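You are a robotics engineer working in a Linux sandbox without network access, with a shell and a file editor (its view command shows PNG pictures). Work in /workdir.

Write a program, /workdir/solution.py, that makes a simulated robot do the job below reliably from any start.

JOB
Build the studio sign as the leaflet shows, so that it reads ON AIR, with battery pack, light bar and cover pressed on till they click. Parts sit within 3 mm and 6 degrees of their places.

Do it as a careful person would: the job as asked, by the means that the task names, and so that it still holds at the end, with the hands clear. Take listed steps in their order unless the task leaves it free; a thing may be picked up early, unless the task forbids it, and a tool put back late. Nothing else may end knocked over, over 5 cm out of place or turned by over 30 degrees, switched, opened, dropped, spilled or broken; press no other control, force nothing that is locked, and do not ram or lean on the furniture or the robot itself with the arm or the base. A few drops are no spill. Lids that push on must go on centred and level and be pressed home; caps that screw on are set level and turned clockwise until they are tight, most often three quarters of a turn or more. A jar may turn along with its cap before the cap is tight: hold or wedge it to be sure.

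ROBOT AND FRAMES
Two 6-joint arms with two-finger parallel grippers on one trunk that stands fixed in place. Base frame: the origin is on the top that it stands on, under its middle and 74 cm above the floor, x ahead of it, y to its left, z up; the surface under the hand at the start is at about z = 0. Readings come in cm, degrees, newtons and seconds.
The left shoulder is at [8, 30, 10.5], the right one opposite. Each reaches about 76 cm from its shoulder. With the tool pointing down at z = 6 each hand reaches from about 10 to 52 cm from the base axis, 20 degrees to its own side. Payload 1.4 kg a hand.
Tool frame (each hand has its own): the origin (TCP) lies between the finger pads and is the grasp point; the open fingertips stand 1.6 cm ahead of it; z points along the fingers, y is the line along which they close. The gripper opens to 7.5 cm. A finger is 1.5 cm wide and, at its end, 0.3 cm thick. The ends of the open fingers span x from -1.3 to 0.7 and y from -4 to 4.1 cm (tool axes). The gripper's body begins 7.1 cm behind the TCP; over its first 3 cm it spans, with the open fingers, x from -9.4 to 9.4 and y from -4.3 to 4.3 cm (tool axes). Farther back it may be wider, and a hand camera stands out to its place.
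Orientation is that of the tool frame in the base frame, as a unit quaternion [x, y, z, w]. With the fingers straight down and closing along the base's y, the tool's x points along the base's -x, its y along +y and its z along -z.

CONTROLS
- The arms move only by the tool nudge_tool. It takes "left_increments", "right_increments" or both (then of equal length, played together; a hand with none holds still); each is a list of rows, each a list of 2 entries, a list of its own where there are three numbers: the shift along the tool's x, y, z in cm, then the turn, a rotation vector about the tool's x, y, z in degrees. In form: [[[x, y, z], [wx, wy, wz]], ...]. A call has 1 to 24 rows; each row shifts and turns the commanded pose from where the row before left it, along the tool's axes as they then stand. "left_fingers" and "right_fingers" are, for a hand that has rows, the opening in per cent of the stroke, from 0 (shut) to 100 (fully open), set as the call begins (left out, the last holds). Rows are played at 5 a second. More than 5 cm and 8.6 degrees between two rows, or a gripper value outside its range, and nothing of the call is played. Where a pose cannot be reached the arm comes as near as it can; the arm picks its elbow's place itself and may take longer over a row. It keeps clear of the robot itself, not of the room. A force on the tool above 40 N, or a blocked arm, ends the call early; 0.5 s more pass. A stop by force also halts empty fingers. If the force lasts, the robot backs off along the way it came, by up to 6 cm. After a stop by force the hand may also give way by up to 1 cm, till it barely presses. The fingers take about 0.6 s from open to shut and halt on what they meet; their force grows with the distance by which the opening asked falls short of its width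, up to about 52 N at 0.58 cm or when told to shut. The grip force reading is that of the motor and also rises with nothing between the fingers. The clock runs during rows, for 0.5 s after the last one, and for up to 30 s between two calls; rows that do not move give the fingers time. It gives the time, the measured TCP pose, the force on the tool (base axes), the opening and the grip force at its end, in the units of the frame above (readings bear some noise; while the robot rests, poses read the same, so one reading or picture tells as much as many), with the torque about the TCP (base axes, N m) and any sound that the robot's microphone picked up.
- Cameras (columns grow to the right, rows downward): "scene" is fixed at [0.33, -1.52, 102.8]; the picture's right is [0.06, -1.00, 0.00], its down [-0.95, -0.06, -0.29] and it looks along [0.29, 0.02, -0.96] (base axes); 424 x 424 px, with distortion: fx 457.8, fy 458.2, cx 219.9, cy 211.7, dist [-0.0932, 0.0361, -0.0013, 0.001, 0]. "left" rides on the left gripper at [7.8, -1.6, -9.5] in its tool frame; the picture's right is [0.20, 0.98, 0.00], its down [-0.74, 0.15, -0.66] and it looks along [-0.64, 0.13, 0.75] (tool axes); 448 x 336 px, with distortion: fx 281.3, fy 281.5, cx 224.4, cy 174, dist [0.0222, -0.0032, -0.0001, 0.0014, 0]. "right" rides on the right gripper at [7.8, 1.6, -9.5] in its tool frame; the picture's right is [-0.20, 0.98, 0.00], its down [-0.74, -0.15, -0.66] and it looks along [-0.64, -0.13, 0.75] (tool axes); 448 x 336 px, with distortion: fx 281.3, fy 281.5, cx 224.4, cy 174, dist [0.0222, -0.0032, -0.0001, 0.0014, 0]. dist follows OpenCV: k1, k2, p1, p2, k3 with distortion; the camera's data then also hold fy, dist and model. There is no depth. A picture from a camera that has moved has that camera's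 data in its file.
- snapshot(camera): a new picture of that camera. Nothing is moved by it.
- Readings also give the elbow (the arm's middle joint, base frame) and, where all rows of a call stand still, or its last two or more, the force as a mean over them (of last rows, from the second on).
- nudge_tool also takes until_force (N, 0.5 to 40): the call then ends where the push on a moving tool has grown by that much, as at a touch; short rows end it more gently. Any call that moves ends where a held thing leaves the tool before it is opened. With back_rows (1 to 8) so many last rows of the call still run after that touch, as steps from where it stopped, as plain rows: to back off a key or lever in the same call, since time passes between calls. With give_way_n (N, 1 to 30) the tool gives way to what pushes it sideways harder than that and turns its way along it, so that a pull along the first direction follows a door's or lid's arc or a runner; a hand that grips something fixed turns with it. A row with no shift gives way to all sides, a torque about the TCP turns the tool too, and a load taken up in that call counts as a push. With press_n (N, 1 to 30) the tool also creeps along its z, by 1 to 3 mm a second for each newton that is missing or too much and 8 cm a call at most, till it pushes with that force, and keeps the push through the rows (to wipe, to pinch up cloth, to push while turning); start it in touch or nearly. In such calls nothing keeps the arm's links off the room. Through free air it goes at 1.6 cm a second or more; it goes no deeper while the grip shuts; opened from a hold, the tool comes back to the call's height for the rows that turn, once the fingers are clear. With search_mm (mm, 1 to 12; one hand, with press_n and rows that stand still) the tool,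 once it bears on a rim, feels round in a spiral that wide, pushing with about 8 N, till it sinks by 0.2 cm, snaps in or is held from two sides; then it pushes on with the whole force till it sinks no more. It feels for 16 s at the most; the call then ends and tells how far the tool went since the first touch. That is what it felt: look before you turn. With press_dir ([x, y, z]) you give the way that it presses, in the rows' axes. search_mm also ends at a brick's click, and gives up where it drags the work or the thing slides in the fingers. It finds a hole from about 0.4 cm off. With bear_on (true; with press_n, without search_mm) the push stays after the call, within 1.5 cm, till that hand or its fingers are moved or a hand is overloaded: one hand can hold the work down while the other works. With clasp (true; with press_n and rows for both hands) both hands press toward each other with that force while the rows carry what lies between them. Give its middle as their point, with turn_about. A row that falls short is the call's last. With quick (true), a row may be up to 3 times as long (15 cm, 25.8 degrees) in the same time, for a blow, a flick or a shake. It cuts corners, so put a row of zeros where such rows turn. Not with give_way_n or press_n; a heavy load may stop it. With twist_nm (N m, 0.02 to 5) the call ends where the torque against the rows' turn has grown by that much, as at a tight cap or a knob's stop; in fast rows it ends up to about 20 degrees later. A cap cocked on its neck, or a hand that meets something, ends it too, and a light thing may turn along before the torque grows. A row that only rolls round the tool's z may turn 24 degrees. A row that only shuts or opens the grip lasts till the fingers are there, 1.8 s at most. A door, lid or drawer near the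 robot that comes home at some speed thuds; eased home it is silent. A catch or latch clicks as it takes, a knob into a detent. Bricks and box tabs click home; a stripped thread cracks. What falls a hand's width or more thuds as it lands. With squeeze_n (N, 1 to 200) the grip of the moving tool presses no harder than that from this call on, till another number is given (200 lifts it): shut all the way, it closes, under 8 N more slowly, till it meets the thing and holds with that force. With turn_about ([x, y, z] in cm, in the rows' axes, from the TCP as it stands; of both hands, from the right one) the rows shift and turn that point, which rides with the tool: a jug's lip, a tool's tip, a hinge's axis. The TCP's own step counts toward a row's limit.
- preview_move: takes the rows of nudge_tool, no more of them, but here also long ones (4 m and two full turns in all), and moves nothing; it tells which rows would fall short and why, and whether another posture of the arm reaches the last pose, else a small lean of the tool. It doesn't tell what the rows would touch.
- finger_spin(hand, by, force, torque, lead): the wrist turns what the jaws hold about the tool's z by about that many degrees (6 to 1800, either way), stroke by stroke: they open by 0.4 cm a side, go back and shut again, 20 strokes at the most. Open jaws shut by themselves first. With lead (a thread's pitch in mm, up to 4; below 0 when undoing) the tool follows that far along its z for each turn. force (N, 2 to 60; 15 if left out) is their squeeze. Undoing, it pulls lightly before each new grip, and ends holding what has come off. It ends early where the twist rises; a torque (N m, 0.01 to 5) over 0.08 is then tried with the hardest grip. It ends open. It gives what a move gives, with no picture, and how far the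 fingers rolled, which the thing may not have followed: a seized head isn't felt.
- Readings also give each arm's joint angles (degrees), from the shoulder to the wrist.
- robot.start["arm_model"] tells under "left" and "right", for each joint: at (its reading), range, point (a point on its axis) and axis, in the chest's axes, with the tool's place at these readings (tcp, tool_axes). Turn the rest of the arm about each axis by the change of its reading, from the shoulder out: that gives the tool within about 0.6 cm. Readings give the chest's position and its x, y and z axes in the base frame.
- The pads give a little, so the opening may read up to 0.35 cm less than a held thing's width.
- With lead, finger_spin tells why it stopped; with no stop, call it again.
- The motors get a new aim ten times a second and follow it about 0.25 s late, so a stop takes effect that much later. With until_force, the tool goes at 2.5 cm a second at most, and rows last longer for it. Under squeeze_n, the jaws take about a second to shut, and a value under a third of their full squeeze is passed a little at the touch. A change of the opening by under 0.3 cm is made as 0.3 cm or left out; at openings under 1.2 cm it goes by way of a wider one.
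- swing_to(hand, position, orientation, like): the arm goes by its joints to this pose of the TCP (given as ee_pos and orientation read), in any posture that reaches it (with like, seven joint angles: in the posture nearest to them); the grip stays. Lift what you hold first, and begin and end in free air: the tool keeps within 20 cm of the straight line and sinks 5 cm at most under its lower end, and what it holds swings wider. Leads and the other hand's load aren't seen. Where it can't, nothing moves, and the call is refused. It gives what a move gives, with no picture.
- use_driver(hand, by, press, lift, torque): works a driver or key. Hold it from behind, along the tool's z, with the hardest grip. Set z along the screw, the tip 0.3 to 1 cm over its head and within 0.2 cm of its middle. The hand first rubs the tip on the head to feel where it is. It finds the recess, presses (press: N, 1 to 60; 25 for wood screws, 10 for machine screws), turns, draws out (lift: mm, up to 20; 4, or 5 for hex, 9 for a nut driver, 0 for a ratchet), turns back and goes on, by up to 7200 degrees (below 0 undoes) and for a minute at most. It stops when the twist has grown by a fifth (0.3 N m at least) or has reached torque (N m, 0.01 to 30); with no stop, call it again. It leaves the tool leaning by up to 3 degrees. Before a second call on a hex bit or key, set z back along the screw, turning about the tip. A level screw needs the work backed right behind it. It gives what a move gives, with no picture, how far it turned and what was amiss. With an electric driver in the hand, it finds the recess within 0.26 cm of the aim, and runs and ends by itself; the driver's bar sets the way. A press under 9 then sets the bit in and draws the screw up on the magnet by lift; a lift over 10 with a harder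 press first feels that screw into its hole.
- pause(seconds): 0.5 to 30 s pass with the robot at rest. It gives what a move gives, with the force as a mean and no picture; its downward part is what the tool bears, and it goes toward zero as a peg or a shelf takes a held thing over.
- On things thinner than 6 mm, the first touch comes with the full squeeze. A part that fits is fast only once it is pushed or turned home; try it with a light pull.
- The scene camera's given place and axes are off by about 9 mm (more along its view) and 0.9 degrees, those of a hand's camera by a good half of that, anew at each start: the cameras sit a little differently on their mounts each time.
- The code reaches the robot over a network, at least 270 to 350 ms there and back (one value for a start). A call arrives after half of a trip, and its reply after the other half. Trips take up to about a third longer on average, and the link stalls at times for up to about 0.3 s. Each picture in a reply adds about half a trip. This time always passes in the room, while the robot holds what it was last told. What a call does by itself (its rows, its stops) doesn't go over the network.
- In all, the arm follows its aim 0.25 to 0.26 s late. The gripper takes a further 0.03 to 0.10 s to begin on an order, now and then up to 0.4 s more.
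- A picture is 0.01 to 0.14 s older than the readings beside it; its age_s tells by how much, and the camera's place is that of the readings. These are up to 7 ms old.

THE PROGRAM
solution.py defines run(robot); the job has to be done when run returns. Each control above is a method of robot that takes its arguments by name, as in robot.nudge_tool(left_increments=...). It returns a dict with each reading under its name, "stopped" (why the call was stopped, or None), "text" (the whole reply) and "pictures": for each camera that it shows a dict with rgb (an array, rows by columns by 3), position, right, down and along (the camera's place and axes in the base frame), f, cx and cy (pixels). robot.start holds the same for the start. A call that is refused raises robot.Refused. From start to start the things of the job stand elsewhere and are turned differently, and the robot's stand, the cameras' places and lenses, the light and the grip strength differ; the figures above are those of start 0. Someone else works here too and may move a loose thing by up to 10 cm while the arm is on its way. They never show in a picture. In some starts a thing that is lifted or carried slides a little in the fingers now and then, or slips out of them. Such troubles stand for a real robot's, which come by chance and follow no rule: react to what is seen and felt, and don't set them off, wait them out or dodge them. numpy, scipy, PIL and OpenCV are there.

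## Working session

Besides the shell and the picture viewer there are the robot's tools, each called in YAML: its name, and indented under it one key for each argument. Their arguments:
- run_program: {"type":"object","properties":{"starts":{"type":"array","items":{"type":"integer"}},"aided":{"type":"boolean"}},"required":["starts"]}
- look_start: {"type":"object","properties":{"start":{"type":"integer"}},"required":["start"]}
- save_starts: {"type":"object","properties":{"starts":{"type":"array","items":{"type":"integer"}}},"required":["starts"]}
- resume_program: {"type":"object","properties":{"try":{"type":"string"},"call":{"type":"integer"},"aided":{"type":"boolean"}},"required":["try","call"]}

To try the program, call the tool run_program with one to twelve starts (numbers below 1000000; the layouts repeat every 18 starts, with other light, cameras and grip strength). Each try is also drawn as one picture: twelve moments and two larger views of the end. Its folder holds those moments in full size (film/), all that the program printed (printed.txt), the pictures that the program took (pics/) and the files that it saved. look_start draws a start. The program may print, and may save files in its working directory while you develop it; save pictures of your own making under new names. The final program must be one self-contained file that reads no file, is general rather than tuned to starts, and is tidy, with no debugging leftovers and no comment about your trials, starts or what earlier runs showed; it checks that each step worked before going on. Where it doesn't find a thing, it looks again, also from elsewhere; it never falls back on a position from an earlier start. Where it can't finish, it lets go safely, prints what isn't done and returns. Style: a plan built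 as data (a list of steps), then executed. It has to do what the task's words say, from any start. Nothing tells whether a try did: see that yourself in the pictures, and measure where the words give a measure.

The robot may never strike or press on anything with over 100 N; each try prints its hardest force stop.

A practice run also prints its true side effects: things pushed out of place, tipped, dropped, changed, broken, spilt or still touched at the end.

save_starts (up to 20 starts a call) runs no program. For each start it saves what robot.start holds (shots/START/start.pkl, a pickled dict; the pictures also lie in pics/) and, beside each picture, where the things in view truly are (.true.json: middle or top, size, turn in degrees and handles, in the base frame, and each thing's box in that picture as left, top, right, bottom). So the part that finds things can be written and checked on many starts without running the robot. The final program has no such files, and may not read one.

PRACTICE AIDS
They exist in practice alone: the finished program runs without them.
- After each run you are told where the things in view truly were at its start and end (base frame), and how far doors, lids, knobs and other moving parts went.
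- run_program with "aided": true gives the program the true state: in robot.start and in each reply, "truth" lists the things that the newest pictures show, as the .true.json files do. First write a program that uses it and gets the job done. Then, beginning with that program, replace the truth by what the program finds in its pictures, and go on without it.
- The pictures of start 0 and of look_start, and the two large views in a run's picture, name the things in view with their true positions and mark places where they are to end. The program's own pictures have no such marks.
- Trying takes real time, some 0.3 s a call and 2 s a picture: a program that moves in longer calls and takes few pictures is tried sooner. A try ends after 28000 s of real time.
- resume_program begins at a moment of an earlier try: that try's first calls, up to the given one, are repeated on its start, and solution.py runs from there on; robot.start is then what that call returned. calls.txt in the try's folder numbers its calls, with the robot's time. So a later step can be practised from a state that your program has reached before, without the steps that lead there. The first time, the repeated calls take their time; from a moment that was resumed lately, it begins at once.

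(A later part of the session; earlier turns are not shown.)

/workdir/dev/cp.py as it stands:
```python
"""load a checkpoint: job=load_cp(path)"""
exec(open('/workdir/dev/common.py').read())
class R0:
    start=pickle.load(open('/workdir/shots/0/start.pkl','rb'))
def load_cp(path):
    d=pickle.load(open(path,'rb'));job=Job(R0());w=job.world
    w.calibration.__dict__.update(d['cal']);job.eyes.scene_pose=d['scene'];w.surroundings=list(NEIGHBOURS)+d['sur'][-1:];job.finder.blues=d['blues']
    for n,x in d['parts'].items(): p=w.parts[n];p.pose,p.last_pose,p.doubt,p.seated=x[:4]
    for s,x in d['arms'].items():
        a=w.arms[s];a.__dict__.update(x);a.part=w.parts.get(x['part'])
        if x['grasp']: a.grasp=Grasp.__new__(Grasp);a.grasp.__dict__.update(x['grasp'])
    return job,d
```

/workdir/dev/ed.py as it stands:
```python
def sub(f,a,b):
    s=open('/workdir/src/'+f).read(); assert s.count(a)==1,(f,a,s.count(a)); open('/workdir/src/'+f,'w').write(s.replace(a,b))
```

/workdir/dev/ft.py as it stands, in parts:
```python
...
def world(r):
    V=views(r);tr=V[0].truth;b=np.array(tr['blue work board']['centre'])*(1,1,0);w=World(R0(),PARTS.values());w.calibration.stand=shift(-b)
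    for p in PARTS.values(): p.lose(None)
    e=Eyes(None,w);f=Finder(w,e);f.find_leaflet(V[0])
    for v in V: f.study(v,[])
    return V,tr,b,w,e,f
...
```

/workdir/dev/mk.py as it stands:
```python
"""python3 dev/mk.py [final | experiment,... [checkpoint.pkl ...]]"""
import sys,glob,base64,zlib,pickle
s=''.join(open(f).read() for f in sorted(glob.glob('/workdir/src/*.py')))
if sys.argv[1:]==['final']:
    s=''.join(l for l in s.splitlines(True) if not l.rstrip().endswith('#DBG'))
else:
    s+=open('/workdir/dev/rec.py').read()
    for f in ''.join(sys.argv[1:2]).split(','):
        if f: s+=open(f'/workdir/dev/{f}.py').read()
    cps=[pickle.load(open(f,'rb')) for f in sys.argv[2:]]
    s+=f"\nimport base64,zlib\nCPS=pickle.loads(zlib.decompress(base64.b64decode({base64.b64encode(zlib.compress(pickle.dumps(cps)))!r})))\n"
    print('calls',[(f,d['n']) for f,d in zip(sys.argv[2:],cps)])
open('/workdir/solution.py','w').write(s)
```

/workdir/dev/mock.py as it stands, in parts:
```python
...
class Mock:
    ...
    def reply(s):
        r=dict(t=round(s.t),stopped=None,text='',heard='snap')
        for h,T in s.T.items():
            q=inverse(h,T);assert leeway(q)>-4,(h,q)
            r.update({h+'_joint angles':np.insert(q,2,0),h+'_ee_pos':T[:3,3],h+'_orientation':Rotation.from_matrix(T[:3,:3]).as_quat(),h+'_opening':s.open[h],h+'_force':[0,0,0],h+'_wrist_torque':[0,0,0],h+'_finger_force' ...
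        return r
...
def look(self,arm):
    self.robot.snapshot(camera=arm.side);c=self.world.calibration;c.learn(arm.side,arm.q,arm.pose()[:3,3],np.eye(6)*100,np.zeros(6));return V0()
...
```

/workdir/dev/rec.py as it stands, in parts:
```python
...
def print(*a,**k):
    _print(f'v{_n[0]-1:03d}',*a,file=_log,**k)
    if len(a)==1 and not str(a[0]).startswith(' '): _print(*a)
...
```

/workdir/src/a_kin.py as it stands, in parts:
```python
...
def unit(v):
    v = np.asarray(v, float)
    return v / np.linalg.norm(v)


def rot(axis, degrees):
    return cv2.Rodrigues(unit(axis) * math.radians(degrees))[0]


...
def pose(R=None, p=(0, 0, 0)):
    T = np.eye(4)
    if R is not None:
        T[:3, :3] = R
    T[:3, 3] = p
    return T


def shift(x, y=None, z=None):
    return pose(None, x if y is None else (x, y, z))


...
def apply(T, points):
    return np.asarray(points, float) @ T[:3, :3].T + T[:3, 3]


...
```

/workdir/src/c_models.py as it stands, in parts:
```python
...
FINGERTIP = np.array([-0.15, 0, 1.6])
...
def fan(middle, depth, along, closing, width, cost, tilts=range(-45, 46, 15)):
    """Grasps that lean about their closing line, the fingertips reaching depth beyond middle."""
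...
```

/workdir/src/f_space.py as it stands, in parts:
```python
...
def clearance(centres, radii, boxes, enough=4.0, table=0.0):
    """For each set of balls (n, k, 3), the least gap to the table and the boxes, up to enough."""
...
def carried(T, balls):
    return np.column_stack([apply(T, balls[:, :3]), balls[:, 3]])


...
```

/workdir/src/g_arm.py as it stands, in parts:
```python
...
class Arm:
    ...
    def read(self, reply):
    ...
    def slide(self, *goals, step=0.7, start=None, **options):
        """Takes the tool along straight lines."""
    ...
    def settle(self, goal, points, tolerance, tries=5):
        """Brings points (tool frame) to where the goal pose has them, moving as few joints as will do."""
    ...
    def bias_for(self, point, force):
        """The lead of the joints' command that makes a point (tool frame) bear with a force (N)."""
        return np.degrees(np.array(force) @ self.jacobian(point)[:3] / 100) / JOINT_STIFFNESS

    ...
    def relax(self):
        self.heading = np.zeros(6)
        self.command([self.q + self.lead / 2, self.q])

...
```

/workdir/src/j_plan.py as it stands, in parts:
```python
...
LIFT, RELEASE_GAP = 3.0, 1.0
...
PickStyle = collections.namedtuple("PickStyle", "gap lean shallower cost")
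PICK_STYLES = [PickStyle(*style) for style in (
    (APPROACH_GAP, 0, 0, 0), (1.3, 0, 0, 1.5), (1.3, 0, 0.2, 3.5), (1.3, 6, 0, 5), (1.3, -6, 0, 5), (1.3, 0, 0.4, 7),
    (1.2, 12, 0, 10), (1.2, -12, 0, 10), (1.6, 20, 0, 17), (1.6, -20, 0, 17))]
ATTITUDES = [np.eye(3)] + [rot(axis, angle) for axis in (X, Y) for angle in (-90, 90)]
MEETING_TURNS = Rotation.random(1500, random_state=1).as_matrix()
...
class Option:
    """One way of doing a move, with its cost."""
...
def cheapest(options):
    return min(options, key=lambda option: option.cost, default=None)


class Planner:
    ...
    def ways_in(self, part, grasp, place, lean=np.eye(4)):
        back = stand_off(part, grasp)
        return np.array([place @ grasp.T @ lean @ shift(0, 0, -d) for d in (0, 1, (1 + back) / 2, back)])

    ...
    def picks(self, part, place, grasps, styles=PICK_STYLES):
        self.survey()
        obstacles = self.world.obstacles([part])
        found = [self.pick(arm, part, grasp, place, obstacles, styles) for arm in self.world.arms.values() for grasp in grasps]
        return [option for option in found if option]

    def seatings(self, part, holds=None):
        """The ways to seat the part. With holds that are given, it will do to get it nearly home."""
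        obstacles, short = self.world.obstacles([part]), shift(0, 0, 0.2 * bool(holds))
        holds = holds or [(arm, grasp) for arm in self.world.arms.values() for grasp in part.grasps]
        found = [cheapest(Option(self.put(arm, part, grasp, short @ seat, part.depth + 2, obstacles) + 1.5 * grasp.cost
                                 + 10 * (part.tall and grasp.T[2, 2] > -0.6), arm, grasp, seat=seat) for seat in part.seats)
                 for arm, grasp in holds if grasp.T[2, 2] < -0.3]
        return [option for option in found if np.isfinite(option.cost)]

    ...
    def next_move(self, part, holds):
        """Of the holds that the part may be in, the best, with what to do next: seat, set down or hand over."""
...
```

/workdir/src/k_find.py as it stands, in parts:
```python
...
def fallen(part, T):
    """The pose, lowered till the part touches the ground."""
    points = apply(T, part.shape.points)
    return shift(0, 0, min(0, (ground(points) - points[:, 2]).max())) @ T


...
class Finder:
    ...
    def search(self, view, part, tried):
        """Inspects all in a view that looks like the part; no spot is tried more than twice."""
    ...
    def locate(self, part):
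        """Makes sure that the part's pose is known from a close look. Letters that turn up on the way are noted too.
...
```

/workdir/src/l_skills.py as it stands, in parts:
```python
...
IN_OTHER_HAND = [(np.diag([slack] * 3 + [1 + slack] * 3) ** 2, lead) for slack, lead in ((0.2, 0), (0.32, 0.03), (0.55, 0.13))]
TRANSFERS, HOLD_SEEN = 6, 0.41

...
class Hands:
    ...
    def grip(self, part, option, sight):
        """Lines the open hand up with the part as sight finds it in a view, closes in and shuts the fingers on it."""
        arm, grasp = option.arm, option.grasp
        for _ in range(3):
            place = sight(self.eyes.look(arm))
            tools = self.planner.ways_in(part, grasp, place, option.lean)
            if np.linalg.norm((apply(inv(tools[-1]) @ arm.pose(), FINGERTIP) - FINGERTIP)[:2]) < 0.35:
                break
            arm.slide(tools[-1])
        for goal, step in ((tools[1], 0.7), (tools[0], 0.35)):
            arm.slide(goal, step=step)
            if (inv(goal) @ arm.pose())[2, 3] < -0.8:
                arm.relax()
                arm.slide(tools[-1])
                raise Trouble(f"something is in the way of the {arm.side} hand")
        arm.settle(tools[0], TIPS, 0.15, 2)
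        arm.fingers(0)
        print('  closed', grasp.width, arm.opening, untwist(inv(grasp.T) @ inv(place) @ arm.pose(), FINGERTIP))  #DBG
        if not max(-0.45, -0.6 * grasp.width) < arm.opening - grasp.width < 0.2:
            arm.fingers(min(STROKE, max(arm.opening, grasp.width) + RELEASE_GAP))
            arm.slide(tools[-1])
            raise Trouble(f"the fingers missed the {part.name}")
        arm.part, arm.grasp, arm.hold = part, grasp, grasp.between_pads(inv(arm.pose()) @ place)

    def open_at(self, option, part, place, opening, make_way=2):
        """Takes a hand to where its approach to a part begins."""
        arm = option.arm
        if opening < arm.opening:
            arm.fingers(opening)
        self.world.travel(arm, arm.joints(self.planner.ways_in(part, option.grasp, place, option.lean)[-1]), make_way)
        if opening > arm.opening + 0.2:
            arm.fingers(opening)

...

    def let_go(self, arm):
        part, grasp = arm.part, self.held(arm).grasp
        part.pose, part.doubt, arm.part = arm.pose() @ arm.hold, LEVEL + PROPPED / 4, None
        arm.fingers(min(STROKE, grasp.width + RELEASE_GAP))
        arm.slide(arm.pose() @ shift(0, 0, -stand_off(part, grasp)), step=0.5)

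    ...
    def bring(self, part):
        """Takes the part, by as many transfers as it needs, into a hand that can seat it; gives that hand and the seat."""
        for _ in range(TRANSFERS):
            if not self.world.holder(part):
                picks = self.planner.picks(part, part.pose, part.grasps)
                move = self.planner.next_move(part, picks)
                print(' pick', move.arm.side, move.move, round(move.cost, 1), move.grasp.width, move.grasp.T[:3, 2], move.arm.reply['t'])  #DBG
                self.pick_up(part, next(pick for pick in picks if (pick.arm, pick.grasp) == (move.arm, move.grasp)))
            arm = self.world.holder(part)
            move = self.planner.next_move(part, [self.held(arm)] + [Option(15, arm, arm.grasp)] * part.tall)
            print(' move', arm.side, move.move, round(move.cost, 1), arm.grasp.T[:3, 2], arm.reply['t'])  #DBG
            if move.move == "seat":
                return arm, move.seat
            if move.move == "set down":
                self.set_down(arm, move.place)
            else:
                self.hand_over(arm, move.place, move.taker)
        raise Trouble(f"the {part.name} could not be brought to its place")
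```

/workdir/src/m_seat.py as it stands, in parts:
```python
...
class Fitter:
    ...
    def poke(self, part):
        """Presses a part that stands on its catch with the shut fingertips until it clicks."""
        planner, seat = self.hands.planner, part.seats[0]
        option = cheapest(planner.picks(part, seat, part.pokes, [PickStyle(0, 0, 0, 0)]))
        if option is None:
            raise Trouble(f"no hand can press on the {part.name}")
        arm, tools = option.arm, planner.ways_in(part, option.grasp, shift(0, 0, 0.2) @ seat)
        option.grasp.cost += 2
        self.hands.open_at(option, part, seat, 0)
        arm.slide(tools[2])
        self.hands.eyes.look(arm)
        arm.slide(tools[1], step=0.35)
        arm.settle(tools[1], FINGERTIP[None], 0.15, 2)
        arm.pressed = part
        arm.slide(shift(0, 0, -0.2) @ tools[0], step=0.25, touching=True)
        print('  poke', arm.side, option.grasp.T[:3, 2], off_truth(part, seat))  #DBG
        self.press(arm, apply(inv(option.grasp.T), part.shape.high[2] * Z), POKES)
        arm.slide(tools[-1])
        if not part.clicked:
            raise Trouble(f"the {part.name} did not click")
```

```bash
cd /workdir && cat src/k_find.py
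```

```text
# ---------------------------------------------------------------- finding the parts

LEVEL = np.diag([0.35, 0.35, 0.08, 0.6, 0.6, 6]) ** 2
PROPPED = np.diag([0.5, 0.5, 0.5, 4, 4, 4]) ** 2
IN_SLOT = np.diag([0.06, 0.06, 0.4, 1.5, 1.5, 1]) ** 2
VIEW_ERROR = np.diag([0.12, 0.12, 0.12, 0.5, 0.5, 0.5]) ** 2
PATCH_MERIT, CLEAR_LEAD, CLEAR_EDGES, SIDES_TO_TRY = 0.09, 2.5, 0.45, 4
OVERVIEWS = lattice((-22, -4, 12), (-30, -10, 10, 28, 44), [1])


def ground(points):
    """The height of the table, the board or the plinth under points."""
    on_plinth = (np.abs(points[..., :2] - (PLINTH_X, 0)) < PLINTH_HALF).all(-1)
    return np.where(on_plinth, PLINTH_TOP, BOARD_TOP * (np.abs(points[..., :2]) < BOARD_HALF).all(-1))


def unsunk(part, T):
    """The pose, raised if it has the part sunk into the table or the board."""
    points = apply(T, part.shape.points)
    floor = BOARD_TOP * (np.abs(points[:, :2]) + 0.5 < BOARD_HALF).all(1)
    return shift(0, 0, max(0, (floor - points[:, 2]).max() - 0.1)) @ T


def fallen(part, T):
    """The pose, lowered till the part touches the ground."""
    points = apply(T, part.shape.points)
    return shift(0, 0, min(0, (ground(points) - points[:, 2]).max())) @ T


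def askew(part, angle):
    """The pose, from its seat, of a short part with one end on the floor of its slot and the other on the rim."""
    end = np.sign(angle) * part.shape.high[0]
    return shift(part.depth / math.tan(math.radians(angle)) - end, 0, 0) @ pose(rot(Y, angle)) @ shift(-end, 0, 0)


def skin(view, part, T, spot):
    """The nearest point of the part's body in each small patch of the picture round a spot, and its paint.

    The metal bar mirrors what is round it, so only its upper face counts.
    """
    points, paint, eye = apply(T, part.body), part.paint, view.T[:3, 3]
    if part.lamps is not None:
        above = part.body + part.grain * T[2, :3]
        upper = ((above < part.shape.low) | (above > part.shape.high)).any(1)
        points, paint = points[upper], paint[upper]
    order = np.linalg.norm(points - eye, axis=1).argsort()
    patches = np.floor(view.project(points[order]) * np.linalg.norm(spot - eye) / (1.5 * part.grain * view.f))
    nearest = order[np.unique(patches @ (1, 1e5), return_index=True)[1]]
    return points[nearest], paint[nearest]


def painted(view, points, paint):
    """How much the picture looks like the paint at each of the points."""
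    return view.lookup(view.likeness, view.project(points), paint)


def lamps_right(view, part, T, others):
    """The pose, turned upside down if that is how the lamps show."""
    return max((T, T @ part.upside_down), key=lambda place: glow(view, part, place, others))


class Guess:
    """A pose that a part may be in, near a spot, and how well it suits the last view that it was held against."""

    def __init__(self, part, T, spot=None):
        self.part, self.T = part, T
        self.spot = apply(T, part.middle) if spot is None else spot
        self.doubt, self.merit, self.edges, self.colour, self.hits, self.shown = PROPPED, 0, 0, 0, 0, 0

    def fitted(self, view, others, doubt, thorough=False):
        """A new guess, moved onto the edges in the view as far as the doubt allows."""
        part, pivot, T = self.part, apply(self.T, self.part.middle), lamps_right(view, self.part, self.T, others)
        if view.arm:
            doubt = doubt + view.arm.calibration.uncertainty(view.arm.side, view.arm.q, pivot)

        def sampler(motion):
            return edge_samples([view], part.shape, T, others, motion)

        if thorough:
            motion = match_edges(sampler, pivot, doubt)[0]
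        else:
            reaches = [r for r in (8, 6, 4, 4) if r < 0.5 * view.f / np.linalg.norm(pivot - view.T[:3, 3])]
            motion = fit_motion(sampler(np.eye(4)), pivot, doubt, reaches + [3, 3])[0]
        motion, H, _, fit = fit_motion(sampler(motion), pivot, doubt, (2, 2), motion)
        step, prior = untwist(motion, pivot), np.linalg.inv(doubt)
        guess = Guess(part, motion @ T, self.spot).rated(view, others)
        guess.doubt = np.linalg.inv(prior + H / 8) + VIEW_ERROR
        guess.edges = fit.sum() / max(len(fit), 20)
        guess.merit += 0.5 * part.grain * (fit - 0.4).sum() - 0.08 * step @ prior @ step
        return guess

    def rated(self, view, others):
        """Rates the guess by the colours alone."""
        part = self.part
        points, paint = skin(view, part, self.T, self.spot)
        shown = unhidden(view, points, others)
        colours, self.shown = painted(view, points, paint) * shown, shown.mean()
        lit = glow(view, part, self.T, others)
        self.colour = 1 if lit > 0.8 else colours.sum() / max(np.count_nonzero(colours), 15)
        self.merit, self.hits = PATCH_MERIT * colours.sum() + 2 * lit, (colours > 0.5).sum()
        return self

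    def faces(self, view):
        """How squarely the view shows the side that tells how the part is turned."""
        return abs(self.T[:3, :3] @ self.part.face @ unit(apply(self.T, self.part.middle) - view.T[:3, 3]))

    def sound(self):
        """A face in the shade takes on the table's colour, so very good edges make up for that."""
        return (self.edges > 0.35 and self.colour > 0.25 and self.edges + self.colour / 3 > 0.66
                or self.edges > 0.66 and self.colour > -0.3 and self.hits > 40 and not self.part.long)


def rough_guesses(view, part, spot, reach, each):
    """For each way of resting, so many different poses near a spot whose paint suits the picture best."""
    steps = 1.5 * part.grain * np.arange(-(reach // (1.5 * part.grain)), reach // (1.5 * part.grain) + 1)
    places = lattice(spot[0] + steps, spot[1] + steps, [0])
    places[:, 2] = ground(places)
    middle, found = places[len(places) // 2], []
    for rest in part.rests:
        guesses = []
        for turn in range(0, 180 if len(part.symmetries) > 1 and abs(rest[2, 2]) > 0.9 else 360, 4 if part.long else 10):
            T = pose(rot(Z, turn)) @ rest
            points, paint = skin(view, part, shift(middle) @ T, spot)
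            scores = painted(view, points - middle + places[:, None], paint).sum(1)
            guesses.append(Guess(part, shift(places[scores.argmax()]) @ T, spot))
            guesses[-1].merit = PATCH_MERIT * scores.max()
        found += best_of(guesses, each)
    return found


def best_of(guesses, count):
    """The best guesses that are not alike."""
    kept = []
    for guess in sorted(guesses, key=lambda guess: -guess.merit):
        if len(kept) < count and all(guess.part is not other.part or guess.part.apart(guess.T, other.T) > 1.2 for other in kept):
            kept.append(guess)
    return kept


class Finder:
    """Finds loose parts by their colour and tells them apart by their shape."""

    def __init__(self, world, eyes):
        self.world, self.eyes = world, eyes
        self.blues = {"scene": [], "left": [], "right": []}

    def study(self, view, sought):
        """Rates every pixel for each paint, from -1 to 1, but no higher than 0 where something else is known to be."""
        on_board = cover(view, [corners(BOARD)[1::2] * (0.97, 0.99, 1)], 0) & ~cover(view, [corners(PLINTH)], 3)
        tint = tints(view.rgb)
        samples = tint[on_board & view.free]
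        if len(samples) > (2000 if view.arm else 1000):
            self.blues[view.camera].append(np.median(samples[samples[:, 0] < np.percentile(samples[:, 0], 15) + 0.2], 0))
        if not any(self.blues.values()):
            raise Trouble("too little of the work board shows")
        board = np.median(self.blues[view.camera] or sum(self.blues.values(), []), 0)
        warm, green, light = np.moveaxis(tint - board, -1, 0)
        grey = np.minimum.reduce([ramp(warm, 0.18, 0.36), ramp(warm - 0.25 * on_board, 0.8, 0.66), ramp(abs(green), 0.16, 0.08)])
        likeness = np.stack([np.minimum(grey, ramp(light, -0.8, -0.4)), ramp(green, 0.15, 0.35),
                             np.maximum(np.minimum(grey, ramp(light, 0.2, -0.2)), ramp(light, -0.5, -0.9)),
                             ramp(green, -0.2, -0.45)], -1)
        feet = [(self.world.calibration.base() @ T, half) for T, half in FEET]
        known = cover(view, [corners(b) for b in self.world.surroundings + feet]
                      + [[(*xy, PLINTH_TOP) for xy in slot] for slot in SLOTS], 1)
        known |= cover(view, [corners(b) for b in HOLDERS], 1) & (light < 0.5)
        for colour in PAINTS:
            alike = [apply(part.pose, part.shape.corners) for part in self.world.standing(sought) if colour in part.paint]
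            likeness[(known | cover(view, alike, 1)) & (likeness[..., colour] > 0), colour] = 0
        view.likeness, view.bright = (likeness * view.free[..., None]).astype(np.float32), light > 0.3
        return view

    def find_leaflet(self, view):
        """Finds the leaflet on its easel behind the board; if it does not show, its whole row is kept out of."""
        self.world.surroundings = list(NEIGHBOURS)
        self.study(view, [])
        across = np.arange(-LEAFLET_HALF - 3, LEAFLET_HALF + 3.1, 0.25)
        strip = apply(LEAFLET, lattice([0], across, (0.6, 1.2, 1.8, 2.4)))
        weights = np.repeat(np.where(np.abs(across) < LEAFLET_HALF, 1, -1), 4)
        places = np.arange(-8, 8.1, 0.25)
        scores = painted(view, strip + places[:, None, None] * Y, WHITE) @ weights / len(weights)
        likely = places[(scores > scores.max() - 0.06) | (scores.max() < 0.4)]
        self.world.surroundings.append(box((-0.3, likely.min() - LEAFLET_HALF, 0), (15, likely.max() + LEAFLET_HALF, 30), LEAFLET))

    def patches(self, view, parts):
        """The middles of the patches of the parts' colour that nothing known accounts for, the largest first."""
        part, size = parts[0], 4 if view.arm else 2
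        mask = (self.study(view, parts).likeness[..., part.colour] > 0) & (view.bright | (part.colour != WHITE))
        labels, count = ndimage.label(ndimage.binary_opening(mask, np.ones((size, size))), np.ones((3, 3)))
        height = np.mean([apply(rest, part.middle)[2] for rest in part.rests]) + BOARD_TOP
        found = []
        for label in range(1, count + 1):
            points = view.at_height(np.argwhere(labels == label)[:, ::-1], height)
            spot, length = points.mean(0), np.linalg.norm(np.ptp(points, axis=0))
            area = len(points) * (np.linalg.norm(spot - view.T[:3, 3]) / view.f) ** 2
            if (area > 4 and length > 7 if part.long else area > 0.8 and length < 16) and self.world.on_bench(spot):
                found.append((area, spot))
        return [spot for _, spot in sorted(found, key=lambda patch: -patch[0])]

    def identify(self, view, sought, hint):
        """The best guesses for what a close view shows where the hint is."""
        others, parts = self.eyes.occluders(sought), self.kin(hint.part)
        rough = [guess for part in parts for guess in rough_guesses(view, part, hint.spot, 2.5, 4)]
        seats = [Guess(part, part.seats[0] @ turn, hint.spot) for part in parts for turn in (np.eye(4), HALF_TURN)
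                 if np.linalg.norm(apply(part.seats[0], part.middle) - hint.spot) < 4]
        leaning = [Guess(seat.part, seat.T @ askew(seat.part, angle), hint.spot)
                   for seat in seats if not seat.part.long for angle in (-29, -21, 21, 29)]
        level = best_of([guess.fitted(view, others, LEVEL) for guess in rough + [hint]]
                        + [guess.fitted(view, others, IN_SLOT) for guess in seats]
                        + [guess.fitted(view, others, PROPPED) for guess in leaning], 8)
        propped = [guess.fitted(view, others, PROPPED, rank < 3) for rank, guess in enumerate([hint] + level)]
        for guess in propped:
            guess.merit -= 1
        return best_of(level + propped, 2)

    def close_view(self, hint, parts, sights=()):
        """A view of the telling side of what the hint suggests, along another line than the sights; None if out of reach."""
        part, T = hint.part, hint.T

        def dislike(sight):
            return (12 * (np.abs(sight @ T[:3, :3] @ part.face) - 0.77) ** 2 + 4 * (sight @ T[:3, 0]) ** 2
                    + sum(4 * np.exp(-((sight - old) ** 2).sum(1) / 0.25) for old in sights))

        arm = self.eyes.go_to_see(self.world.free_arms(), apply(T, part.shape.corners), 26 if part.long else 16, dislike, parts)
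        return arm and self.study(self.eyes.look(arm), parts)

    def inspect(self, part, T, parts):
        """Looks at what seems to be the part, or another of the parts, from more sides if need be, and notes what it is."""
        hint, sights, best, credit = Guess(part, T), [], None, 0
        for _ in range(SIDES_TO_TRY):
            view = self.close_view(hint, parts, sights)
            if view is None:
                break
            sights.append(unit(hint.spot - view.T[:3, 3]))
            first, *rest = self.identify(view, parts, hint)
            print('   inspect', view.arm.side, '%.2f' % view.fit, hint.spot, *[describe(g) for g in (first, *rest)], 'f%.2f' % first.faces(view))  #DBG
            clear = min(1, first.edges / CLEAR_EDGES, (first.merit - max([guess.merit for guess in rest], default=0)) / CLEAR_LEAD)
            if first.faces(view) < 0.45 or view.sees(apply(first.T, first.part.shape.corners)).sum() < 7:
                clear /= 4
            if first.sound() and first.shown > 0.4 and clear > credit:
                best, credit = first, clear
            if credit == 1 or first.colour < 0:
                break
            if first.colour > 0.3:
                hint = Guess(first.part, first.T)
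        if best and (best.part.doubt is None or credit >= best.part.credit):
            for other in self.kin(part):
                if other.pose is not None and np.linalg.norm(apply(other.pose, other.middle) - apply(best.T, best.part.middle)) < 1.2:
                    other.lose(other.pose)
            best.part.pose, best.part.doubt, best.part.credit = unsunk(best.part, best.T), best.doubt, credit
            print('  found', best.part.name, 'credit %.2f' % credit, off_truth(best.part, best.T))  #DBG

    def sight(self, part, view):
        """Corrects the pose of a known part by a close view, unless it is hidden in that."""
        others = self.eyes.occluders([part])
        self.study(self.eyes.hide_arms(view, subject=apply(part.pose, part.shape.points)), [part])
        guess = best_of([Guess(part, part.pose).fitted(view, others, part.doubt + LEVEL / 2, wide) for wide in (True, False)], 1)[0]
        print('   sight', '%.2f' % view.fit, describe(guess), untwist(guess.T @ inv(part.pose), guess.spot), off_truth(part, guess.T))  #DBG
        if guess.shown < 0.15:
            return part.pose
        discoloured = guess.colour < 0.2 and guess.faces(view) > 0.3 and not guess.sound()
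        if guess.edges < 0.4 or discoloured or gap(guess.T, part.pose)[1] > 25:
            part.doubt = None
            raise Trouble(f"the {part.name} is not as it was")
        part.pose, part.doubt = counted([view], part, guess.T, part.pose, others), guess.doubt
        return part.pose

    def confirm(self, part):
        """Looks whether a part that has been let go stands in its slot, the right way round."""
        seat, others = part.seats[0], self.eyes.occluders([part])
        part.doubt = None
        view = self.close_view(Guess(part, seat), [part])
        if view:
            guess, *rest = best_of([Guess(part, seat @ turn).fitted(view, others, IN_SLOT, True) for turn in (np.eye(4), HALF_TURN)], 2)
            print('  confirm', view.arm.side, '%.2f' % view.fit, *[describe(g) for g in (guess, *rest)], untwist(guess.T @ inv(seat), seat[:3, 3]), 'apart %.2f' % part.apart(guess.T, seat), off_truth(part, seat))  #DBG
            if guess.sound() or guess.edges > 0.5 and guess.colour > 0:
                part.pose, part.doubt = guess.T, guess.doubt
        if not part.is_home():
            part.doubt = None
            self.locate(part)

    def review(self):
        """Looks from above whether the loose parts are still where they were, and finds again those that are not."""
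        loose = [part for part in self.world.standing() if not part.seated]
        view = self.study(self.eyes.scene(), loose)
        for part in loose:
            guess = Guess(part, part.pose).rated(view, self.eyes.occluders([part]))
            if guess.shown > 0.4 and guess.colour < -0.6 and (guess.faces(view) > 0.3 or not part.tall):
                print('  gone', describe(guess), off_truth(part, part.pose))  #DBG
                part.doubt = None
        for part in loose:
            self.locate(part)

    def outlooks(self, near):
        """Views to search, with ever more effort: from above as things are, with the arms aside, then from the hands."""
        yield self.eyes.scene()
        self.world.park()
        yield self.eyes.scene()
        for place in sorted(OVERVIEWS, key=lambda place: np.linalg.norm(place - near)):
            arm = self.eyes.go_to_see(self.world.free_arms(), place + lattice((-6, 6), (-9, 9), [0]), 32,
                                      lambda sight: 6 * (1 + sight[:, 2]))
            if arm:
                yield self.eyes.look(arm)
                yield self.eyes.scene()

    def kin(self, part):
        """The loose parts that look like this one from afar."""
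        return [other for other in self.world.parts.values()
                if (other.colour, other.long) == (part.colour, part.long) and not (other.seated or self.world.holder(other))]

    def missing(self, part):
        return [other for other in self.kin(part) if not other.is_known()]

    def search(self, view, part, tried):
        """Inspects all in a view that looks like the part; no spot is tried more than twice."""
        done = []
        while self.missing(part):
            parts = self.missing(part)
            spots = [spot for spot in self.patches(view, parts)
                     if sum(np.linalg.norm((spot - old)[:2]) < 1.5 for old in tried + done) < 2]
            if not spots:
                return
            done.append(spots[0])
            tried.append(spots[0])
            rough = [guess for some in parts for guess in rough_guesses(view, some, spots[0], 5 if part.long else 2, 1)]
            hint = best_of(rough, 1)[0]
            if hint.merit > 1.5:
                self.inspect(hint.part, hint.T, parts)

    def locate(self, part):
        """Makes sure that the part's pose is known from a close look. Letters that turn up on the way are noted too.

        A doubtful find is taken only when some more searching has brought nothing better.
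        """
        if part.doubt is None and part.pose is not None:
            self.inspect(part, part.pose, [part])
        if part.is_known():
            return
        if part.doubt is None:
            part.lose(part.last_pose if part.pose is None else part.pose)
        tried = []
        for count, view in enumerate(self.outlooks(np.zeros(3) if part.last_pose is None else part.last_pose[:3, 3])):
            self.search(view, part, tried)
            if count == 1 and part.doubt is None and part.last_pose is not None:
                self.inspect(part, fallen(part, part.last_pose), self.missing(part))
            if part.is_known() or part.doubt is not None and count > 6 * self.world.failures:
                break
        if part.doubt is None:
            raise Trouble(f"the {part.name} is nowhere to be seen")
        part.credit = 1
```

```bash
cd /workdir && cat > /tmp/a.py <<'E'
import glob,re,numpy as np
rows=[]
for f in sorted(glob.glob('runs/04[89]*/log.txt')+glob.glob('runs/05*/log.txt')):
    L=open(f).read().split('\n');cost=None
    for i,l in enumerate(L):
        m=re.search(r' pick \w+ [a-z ]+ ([\d.]+)',l)
        if m: cost=float(m.group(1))
        m=re.search(r'closed ([\d.]+) ([\d.]+) \[(.*)\]',l)
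        if m:
            v=np.array(m.group(3).split(),float);ok='missed' not in L[i+1]
            rows.append((f,l[:4],float(m.group(1)),float(m.group(2)),v,ok,cost))
print(len(rows))
z=np.array([r[4][2] for r in rows if r[5]]);print(np.percentile(z,[0,1,5,25,50,75,95,99,100]))
for r in rows:
    if not r[5] or r[4][2]<-0.4 or np.abs(r[4][:2]).max()>0.5: print(r[0][5:17],*r[1:])
E
python3 /tmp/a.py; grep -h " pick " runs/05*/log.txt | awk '{for(i=1;i<=NF;i++) if($i ~ /^[0-9]+\.[0-9]$/){print int($i/4)*4; break}}' | sort -n | uniq -c
```

```text
535
[-0.41   -0.3142 -0.18   -0.02    0.04    0.09    0.15    0.2371  0.31  ]
048_start583 v052 2.2 2.05 [-0.23 -0.69 -0.07  2.21 -0.22  1.01] True 14.0
049_start320 v028 2.2 2.07 [ 0.07 -0.89 -0.21  2.6   0.75 -0.2 ] True 15.9
049_start320 v052 3.3 3.26 [ 0.03 -0.55 -0.26  5.56  0.39  1.66] True 15.2
049_start325 v037 3.3 3.28 [ 0.1   0.63 -0.32 -6.38  1.24 -2.04] True 15.1
049_start325 v047 3.3 3.26 [ 0.3  -0.84 -0.11  3.23  2.18  0.5 ] True 11.6
049_start327 v049 3.3 0.0 [  0.39  -0.1   -0.85 -20.34   0.81   0.43] False 28.7
049_start327 v066 5.8 0.0 [ 0.83  0.49 -0.88 11.26  1.74  0.74] False 31.4
049_start330 v069 2.2 2.06 [-0.57 -0.02 -0.15 -2.85  0.88  3.13] True 15.5
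050_start336 v040 3.3 3.25 [ 0.03  0.33 -0.41 -6.18 -0.09  1.88] True 18.6
050_start337 v086 1.4 1.33 [ 0.06  0.63 -0.22 -0.65  0.34  0.79] True 7.9
050_start339 v069 1.15 0.0 [-0.14 -0.31  0.14  0.99 -1.08 -1.63] False 9.3
051_start340 v025 1.4 2.1 [ 0.03  0.18 -0.07 -0.36 -0.12  0.27] False 17.2
051_start344 v023 2.2 2.07 [ 0.1   0.67 -0.01 -1.18  0.25  1.87] True 14.0
051_start344 v100 5.4 0.0 [-2.57 -2.17  0.03 -2.12 -4.79  2.74] False 15.1
051_start345 v018 2.6 2.52 [-0.4   0.59 -0.24 -1.44 -0.12 -1.27] True 2.3
051_start349 v044 2.2 2.07 [-0.31 -0.55 -0.19  1.74 -0.82 -2.2 ] True 14.0
    132 0
     41 4
     47 8
     30 12
      8 16
      4 20
```

```bash
cd /workdir && export OMP_NUM_THREADS=1 OPENBLAS_NUM_THREADS=1 && cp -r src src_bak_1830 && cat > /tmp/e.py <<'E'
exec(open('/workdir/dev/ed.py').read())
sub('j_plan.py','''ATTITUDES = [np.eye(3)]''','''TOUCH = [PickStyle(0, 0, 0, 0)]
AWKWARD, DRAGS = 9, [distance * rot(Z, turn) @ X for distance in (2.5, 5, 8) for turn in range(0, 360, 45)]
ATTITUDES = [np.eye(3)]''')
sub('j_plan.py','''    def seatings(self, part, holds=None):''','''    def drag(self, part, picks):
        """If all picks of a low part are awkward, the best way to slide it clear by a fingertip on its top; else None."""
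        up, limit = np.round(part.pose[2, :3]), min([pick.cost for pick in picks], default=math.inf)
        if limit < AWKWARD or up @ part.pose[2, :3] / (up @ up) < 0.9 or np.ptp(part.body @ up) > 3:
            return None
        top = min(part.body, key=lambda point: np.linalg.norm(point - part.body.mean(0)) - 20 * point @ up) + 0.1 * up
        touches = [grasp for turn in range(0, 180, 30)
                   for grasp in fan(top, 0, -up, rot(up, turn) @ np.roll(up, 1), 0, 0, (-20, 0, 20))]
        touches = sorted(self.picks(part, part.pose, touches, TOUCH), key=lambda touch: touch.cost)[:8]
        obstacles, balls, best = self.world.obstacles([part]), carried(shift(0, 0, 0.15) @ part.pose, part.balls), None
        for step in DRAGS:
            effort = 3 + np.linalg.norm(step) / 2
            swept = balls[:, :3] + np.linspace(0.2, 1, 5)[:, None, None] * step
            if effort + 1 < limit and clearance(swept, balls[:, 3], obstacles).min() > -0.15:
                place = fallen(part, shift(step) @ part.pose)
                touch = cheapest(filter(None, (self.pick(t.arm, part, t.grasp, place, obstacles, TOUCH) for t in touches)))
                pick = touch and cheapest(self.picks(part, place, part.grasps, PICK_STYLES[:1]))
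                if pick and effort + pick.cost + touch.cost / 4 < limit:
                    limit = effort + pick.cost + touch.cost / 4
                    best = Option(limit, touch.arm, touch.grasp, place=place)
        return best

    def seatings(self, part, holds=None):''')
sub('m_seat.py','''part.pokes, [PickStyle(0, 0, 0, 0)]))''','''part.pokes, TOUCH))''')
sub('m_seat.py','''        arm, tools = option.arm, planner.ways_in(part, option.grasp, shift(0, 0, 0.2) @ seat)
        option.grasp.cost += 2
        self.hands.open_at(option, part, seat, 0)
        arm.slide(tools[2])
        self.hands.eyes.look(arm)
        arm.slide(tools[1], step=0.35)
        arm.settle(tools[1], FINGERTIP[None], 0.15, 2)
        arm.pressed = part
        arm.slide(shift(0, 0, -0.2) @ tools[0], step=0.25, touching=True)
''','''        arm = option.arm
        option.grasp.cost += 2
        arm.pressed = part
        away = self.hands.touch(part, option, shift(0, 0, 0.2) @ seat)
''')
sub('m_seat.py','''        arm.slide(tools[-1])
        if not part.clicked:''','''        arm.slide(away)
        if not part.clicked:''')
sub('m_seat.py','''        planner, seat = self.hands.planner, part.seats[0]
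        option = cheapest(planner.picks(''','''        seat = part.seats[0]
        option = cheapest(self.hands.planner.picks(''')
sub('l_skills.py','''    def let_go(self, arm):''','''    def touch(self, part, option, place):
        """Sets the shut fingertips on the part; gives the pose to draw back to."""
        arm, tools = option.arm, self.planner.ways_in(part, option.grasp, place)
        self.open_at(option, part, place, 0)
        arm.slide(tools[2])
        self.eyes.look(arm)
        arm.slide(tools[1], step=0.35)
        arm.settle(tools[1], FINGERTIP[None], 0.15, 2)
        arm.slide(shift(0, 0, -0.2) @ tools[0], step=0.25, touching=True)
        return tools[-1]

    def drag(self, part, option):
        """Slides the part along with a fingertip, and looks where it has got to."""
        arm, start, goal = option.arm, part.pose @ option.grasp.T, option.place @ option.grasp.T
        self.touch(part, option, part.pose)
        part.pose, part.doubt = option.place, None
        weight = arm.bias_for(FINGERTIP, -DRAG_FORCE * Z)
        arm.slide(start, start=start, bias=weight)
        print('  drag on', apply(arm.pose(), FINGERTIP), arm.reply[arm.side + '_force'])  #DBG
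        arm.slide(goal, start=start, step=0.3, bias=weight + arm.bias_for(FINGERTIP, DRAG_FORCE / 2 * unit((goal - start)[:3, 3])))
        print('  dragged', apply(arm.pose(), FINGERTIP), apply(goal, FINGERTIP), arm.reply[arm.side + '_force'])  #DBG
        arm.relax()
        arm.slide(shift(0, 0, LIFT + 1) @ arm.pose())
        self.finder.locate(part)

    def let_go(self, arm):''')
sub('l_skills.py','''TRANSFERS, HOLD_SEEN = 6, 0.41''','''TRANSFERS, HOLD_SEEN, DRAG_FORCE = 6, 0.41, 6''')
sub('l_skills.py','''                move = self.planner.next_move(part, picks)
''','''                drag = self.planner.drag(part, picks)
                if drag:
                    print(' drag', drag.arm.side, round(drag.cost, 1), drag.place[:3, 3] - part.pose[:3, 3])  #DBG
                    self.drag(part, drag)
                    continue
                move = self.planner.next_move(part, picks)
''')
E
python3 /tmp/e.py && python3 dev/mk.py "" runs/051_start344/cp_0385.pkl && cat > /tmp/a.py <<'E'
exec(open('/workdir/dev/cp.py').read())
import time
job,d=load_cp('/workdir/runs/051_start344/cp_0412.pkl');w=job.world
np.set_printoptions(precision=2,suppress=True,linewidth=200)
p=w.parts['cover'];print(p.pose)
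t=time.time();picks=job.planner.picks(p,p.pose,p.grasps);print(len(picks));o=job.planner.drag(p,picks);print(time.time()-t,o and (o.cost,o.arm.side,o.place[:3,3]-p.pose[:3,3],(p.pose@o.grasp.T)))
E
python3 /tmp/a.py
```

```text
calls [('runs/051_start344/cp_0385.pkl', 385)]
[[  0.    -1.     0.   -17.22]
 [  1.     0.     0.    -2.49]
 [ -0.     0.     1.    -0.04]
 [  0.     0.     0.     1.  ]]
0
2.2101621627807617 (np.float64(7.80605184729485), 'left', array([-2.5,  0. ,  0. ]), array([[ -0.47,   0.87,   0.17, -17.35],
       [  0.81,   0.5 ,  -0.3 ,  -1.89],
       [ -0.34,  -0.01,  -0.94,   2.52],
       [  0.  ,   0.  ,   0.  ,   1.  ]]))
```

resume_program:
  try: "runs/051_start344"
  call: 385
  aided: true

```text
start 344: the program ran to its end; ended at 1096 s after 144 calls; force stops 0; side effects: none; picture: runs/052_start344/film.png
truly, at the start (base frame, cm): o-shaped letter middle [29.3, 12.8, 3.5], turned 90.0 degrees; n-shaped letter middle [35.5, 18.0, 3.5], turned -90.0 degrees; a-shaped letter middle [39.9, 23.9, 3.5], turned 177.0 degrees; i-shaped letter middle [39.0, 37.7, 1.4], turned -88.0 degrees; r-shaped letter middle [31.4, 26.5, 3.5], turned 41.0 degrees; red panel middle [35.5, -22.3, 4.9], turned 0.0 degrees; light bar middle [42.3, 4.9, 1.3], turned 63.0 degrees; battery pack middle [34.9, -27.1, 2.0], turned 91.0 degrees; sign cover middle [35.5, -33.5, 1.9], turned 0.0 degrees; field recorder middle [48.0, 38.5, 3.1], turned -90.0 degrees; purple t-shirt middle [36.3, -51.2, 4.4], its own corners (two of the hem, then the upper outer ends) [[35.5, -41.8, 0.3], [38.1, -52.2, 0.2], [23.4, -43.1, 1.2], [42.2, -44.3, 0.1]], the middle of its top edge [33.1, -62.2, 0.5], 12% lying open; blue lead middle [33.4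, 49.5, 0.3]; headphone amp middle [48.0, 51.5, 3.7], turned -90.0 degrees; purple lead middle [25.5, 49.5, 0.3]; blue work board middle [35.5, -4.0, 1.3], turned -90.0 degrees; sign plinth middle [29.1, -4.0, 6.1], turned -90.0 degrees
truly, at the end (base frame, cm): o-shaped letter middle [25.4, 4.7, 5.1], turned 90.0 degrees; n-shaped letter middle [25.4, 0.9, 5.1], turned -90.0 degrees; a-shaped letter middle [25.4, -5.1, 5.1], turned 90.0 degrees; i-shaped letter middle [25.4, -8.9, 5.1], turned 89.0 degrees; r-shaped letter middle [25.4, -12.7, 5.1], turned -90.0 degrees; red panel middle [27.2, -4.1, 6.5], turned 90.0 degrees; battery pack middle [32.1, -4.0, 3.6], turned -90.0 degrees; sign cover middle [27.2, -4.0, 11.3], turned 90.0 degrees; purple lead middle [25.5, 49.5, 0.3]; blue lead middle [33.4, 49.5, 0.3]; purple t-shirt middle [36.3, -51.2, 4.4], its own corners (two of the hem, then the upper outer ends) [[35.5, -41.8, 0.3], [38.1, -52.2, 0.2], [23.4, -43.1, 1.2], [42.2, -44.3, 0.1]], the middle of its top edge [33.1, -62.2, 0.5], 12% lying open; field recorder middle [48.0, 38.5, 3.1], turned -90.0 degrees
latch cover: the cover did not click
latch cover: the cover did not click
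latch cover: the cover did not click
latch cover: the cover did not click
latch cover: the cover did not click
Not done: the cover has not clicked
```

```bash
cd /workdir; head -75 runs/052_start344/log.txt | cut -c1-230
```

```text
v-01 == fit cover call 385 t 814.3 cpu 1
v002    inspect right 0.73 [-17.12  -0.41   0.45] | cover up[-0.02 -0.01  1.  ] m70.6 e0.96 c0.95 s1.00 | cover up[-0.05  1.   -0.01] m18.9 e0.25 c0.76 s1.00 f0.90
v002   found cover credit 1.00 truth[-0.   -0.08  0.04] y90 t180
v002  pick left seat 15.1 5.4 [-0.5   0.   -0.87] 814.3
v003    sight 0.77 | cover up[-0.01 -0.03  1.  ] m36.3 e0.91 c0.97 s0.38 [-0.02  0.05 -0.17  0.54 -1.62  0.39] truth[ 0.01 -0.13  0.06] y90 t180
v004    sight 0.84 | cover up[-0.01 -0.04  1.  ] m33.2 e0.82 c0.98 s0.34 [ 0.04 -0.19 -0.09  0.01 -0.09 -0.02] truth[-0.03  0.06  0.15] y90 t180
v004   closed 5.4 5.34 [-0.43 -0.2  -0.3  -5.63 -0.82  1.14]
v004  move left seat 6.5 [-0.5   0.   -0.87] 849.3
v004   seat at call 402
v006   hold 1.00 0.73 fit 0.66 [-0.34  0.04  0.54 -0.72  0.65  1.78] truth[-0.04 -0.1   0.39] y89 t173
v008   hold 1.00 0.76 fit 0.61 [ 0.01  0.02  0.04 -0.63  0.72 -0.38] truth[-0.01 -0.03  0.35] y90 t171
v008      hover [-0.1   0.01  0.41 -0.06 -0.06  1.93]
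v008      touch [-0.08 -0.06  0.04 -0.03  0.02  1.63]
v008      rub 0 [-0.06 -0.05 -0.34 -0.01  0.04  1.19] w 0.40 F 2.4 [0. 0. 0. 0. 0. 0.]
v008      rub 0 [-0.15  0.18 -0.86 -0.07 -0.24  1.11] w 0.45 F 2.4 [0.08 0.04 0.   0.   0.   0.  ]
v008      hover [-0.26  0.04 -0.54 -0.21 -0.08  1.05]
v008      touch [-0.17  0.1  -0.77 -0.16  0.09 -0.04]
v008      rub 1 [-0.13  0.12 -0.77 -0.13  0.04 -0.23] w 0.40 F 0.7 [0. 0. 0. 0. 0. 0.]
v008      rub 1 [-0.14  0.09 -0.73 -0.14  0.28 -0.28] w 0.48 F 0.8 [0.   0.   0.   0.   0.08 0.  ]
v008      rub 1 [-0.1   0.15 -0.83 -0.1  -0.26 -0.68] w 0.41 F 1.0 [0.   0.   0.   0.   0.15 0.  ]
v008   entered True 878.2 truth[0.12 0.   0.43] y90 t171
v008    press 15 False [-8.33  0.11 10.39] [2.3, -2.0, 14.9]
v008    press 21 False [-8.49  0.33 10.07] [-1.3, 0.0, 18.9]
v008    press 26 False [-8.56  0.43  9.58] [-0.5, -1.5, 24.0]
v010   hold 0.94 0.76 fit 0.63 [-0.05 -0.04 -0.03  0.82 -0.23  0.35] truth[ 0.02 -0.03  0.39] y90 t171
v010    height -0.21 apart 0.32 truth[0.02 0.   0.13] y90 t171
v011   confirm right 0.80 | cover up[ 0. -0.  1.] m51.5 e0.87 c0.99 s1.00 [  -0.02    0.01   -0.05    0.21    0.06 -179.96] apart 0.07 truth[0.02 0.   0.03] y90 t180
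v011 == latch cover call 432 t None cpu 10
v012   poke right [-0.26  0.   -0.97] truth[0.02 0.   0.03] y90 t180
v012    press 20 False [-8.55 -0.05 11.73] [2.0, 2.9, 20.6]
v012    press 27 False [-8.63 -0.15 11.33] [1.3, 2.3, 26.3]
v012    press 33 False [-8.64 -0.17 11.18] [0.4, 2.3, 32.6]
v012 latch cover: the cover did not click
v012 == latch cover call 445 t 925.6 cpu 10
v013   confirm right 0.75 | cover up[-0.   -0.01  1.  ] m51.2 e0.88 c0.98 s1.00 [-0.01  0.01 -0.04  0.1   0.37  0.09] apart 0.08 truth[0.02 0.   0.03] y90 t180
v015    inspect right 0.77 [-8.33  0.01 11.23] | cover up[-0.  0.  1.] m45.3 e0.85 c0.99 s0.96 | cover up[-0. -0.  1.] m-0.5 e0.20 c0.58 s0.37 f0.67
v015   found cover credit 1.00 truth[0.06 0.   0.09] y90 t180
v016   poke left [ 0.26  0.   -0.97] truth[0.02 0.   0.03] y90 t180
v016    press 20 False [-8.34  0.36 11.61] [0.2, -1.3, 17.6]
v016    press 27 False [-8.43  0.51 11.31] [0.6, -1.3, 24.5]
v016    press 33 False [-8.46  0.55 10.92] [-0.1, -2.5, 31.6]
v016 latch cover: the cover did not click
v016 == latch cover call 466 t 968.1 cpu 13
v017   confirm left 0.91 | cover up[-0.    0.01  1.  ] m48.5 e0.82 c0.98 s1.00 [ -0.01   0.04  -0.01   0.59   0.18 179.99] apart 0.07 truth[0.02 0.   0.03] y90 t180
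v019    inspect left 0.93 [-8.33  0.04 11.26] | cover up[ 0. -0.  1.] m48.8 e0.82 c0.99 s1.00 | cover up[-0.1   0.99 -0.05] m16.7 e0.46 c1.00 s0.76 f0.76
v019   found cover credit 1.00 truth[ 0.03 -0.04  0.04] y90 t180
v020   poke right [-0.26  0.   -0.97] truth[0.02 0.   0.03] y90 t180
v020    press 20 False [-8.44 -0.11 11.75] [0.9, 1.1, 20.1]
v020    press 27 False [-8.56 -0.24 11.44] [1.4, 1.0, 26.8]
v020    press 33 False [-8.58 -0.27 11.19] [2.3, 2.9, 33.1]
v020 latch cover: the cover did not click
v020 == latch cover call 486 t 1009.1 cpu 15
v021   confirm right 0.77 | cover up[ 0. -0.  1.] m45.7 e0.85 c0.98 s0.97 [  -0.05    0.01   -0.05    0.38    0.02 -179.96] apart 0.08 truth[0.02 0.   0.03] y90 t180
v023    inspect right 0.78 [-8.37  0.01 11.22] | cover up[-0.  0.  1.] m46.6 e0.88 c0.99 s0.96 | cover up[-0. -0.  1.] m-1.4 e0.18 c0.38 s0.48 f0.67
v023   found cover credit 1.00 truth[ 0.05 -0.    0.08] y90 t180
v024   poke left [ 0.26  0.   -0.97] truth[0.02 0.   0.03] y90 t180
v024    press 20 False [-8.43  0.45 11.63] [1.6, -2.7, 18.9]
v024    press 27 False [-8.55  0.63 11.36] [1.0, -1.3, 27.3]
v024    press 33 False [-8.6   0.71 10.9 ] [0.0, -0.5, 31.1]
v024 latch cover: the cover did not click
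v024 == latch cover call 507 t 1051.5 cpu 17
v025   confirm left 0.94 | cover up[ 0. -0.  1.] m48.8 e0.81 c0.99 s1.00 [-0.02  0.05 -0.01 -0.19  0.12 -0.1 ] apart 0.08 truth[0.02 0.   0.03] y90 t180
v027    inspect left 0.93 [-8.34  0.05 11.26] | cover up[ 0. -0.  1.] m50.1 e0.83 c0.99 s1.00 | cover up[-0.08  0.99 -0.06] m16.1 e0.46 c1.00 s0.77 f0.76
v027   found cover credit 1.00 truth[ 0.04 -0.06  0.05] y90 t180
v028   poke left [ 0.5   0.   -0.87] truth[0.02 0.   0.03] y90 t180
v028    press 20 False [-8.51  0.54 11.47] [1.7, -1.5, 19.9]
v028    press 27 False [-8.57  0.64 10.96] [1.5, -2.2, 26.7]
v028    press 33 False [-8.61  0.69 10.79] [-1.6, 0.8, 30.8]
v028 latch cover: the cover did not click
v028 == park left arm call 527 t 1092.5 cpu 19
v028 == park right arm call 528 t 1094.1 cpu 19
v028 Not done: the cover has not clicked
v028 end call 529 t 1095.7 cpu 19
```

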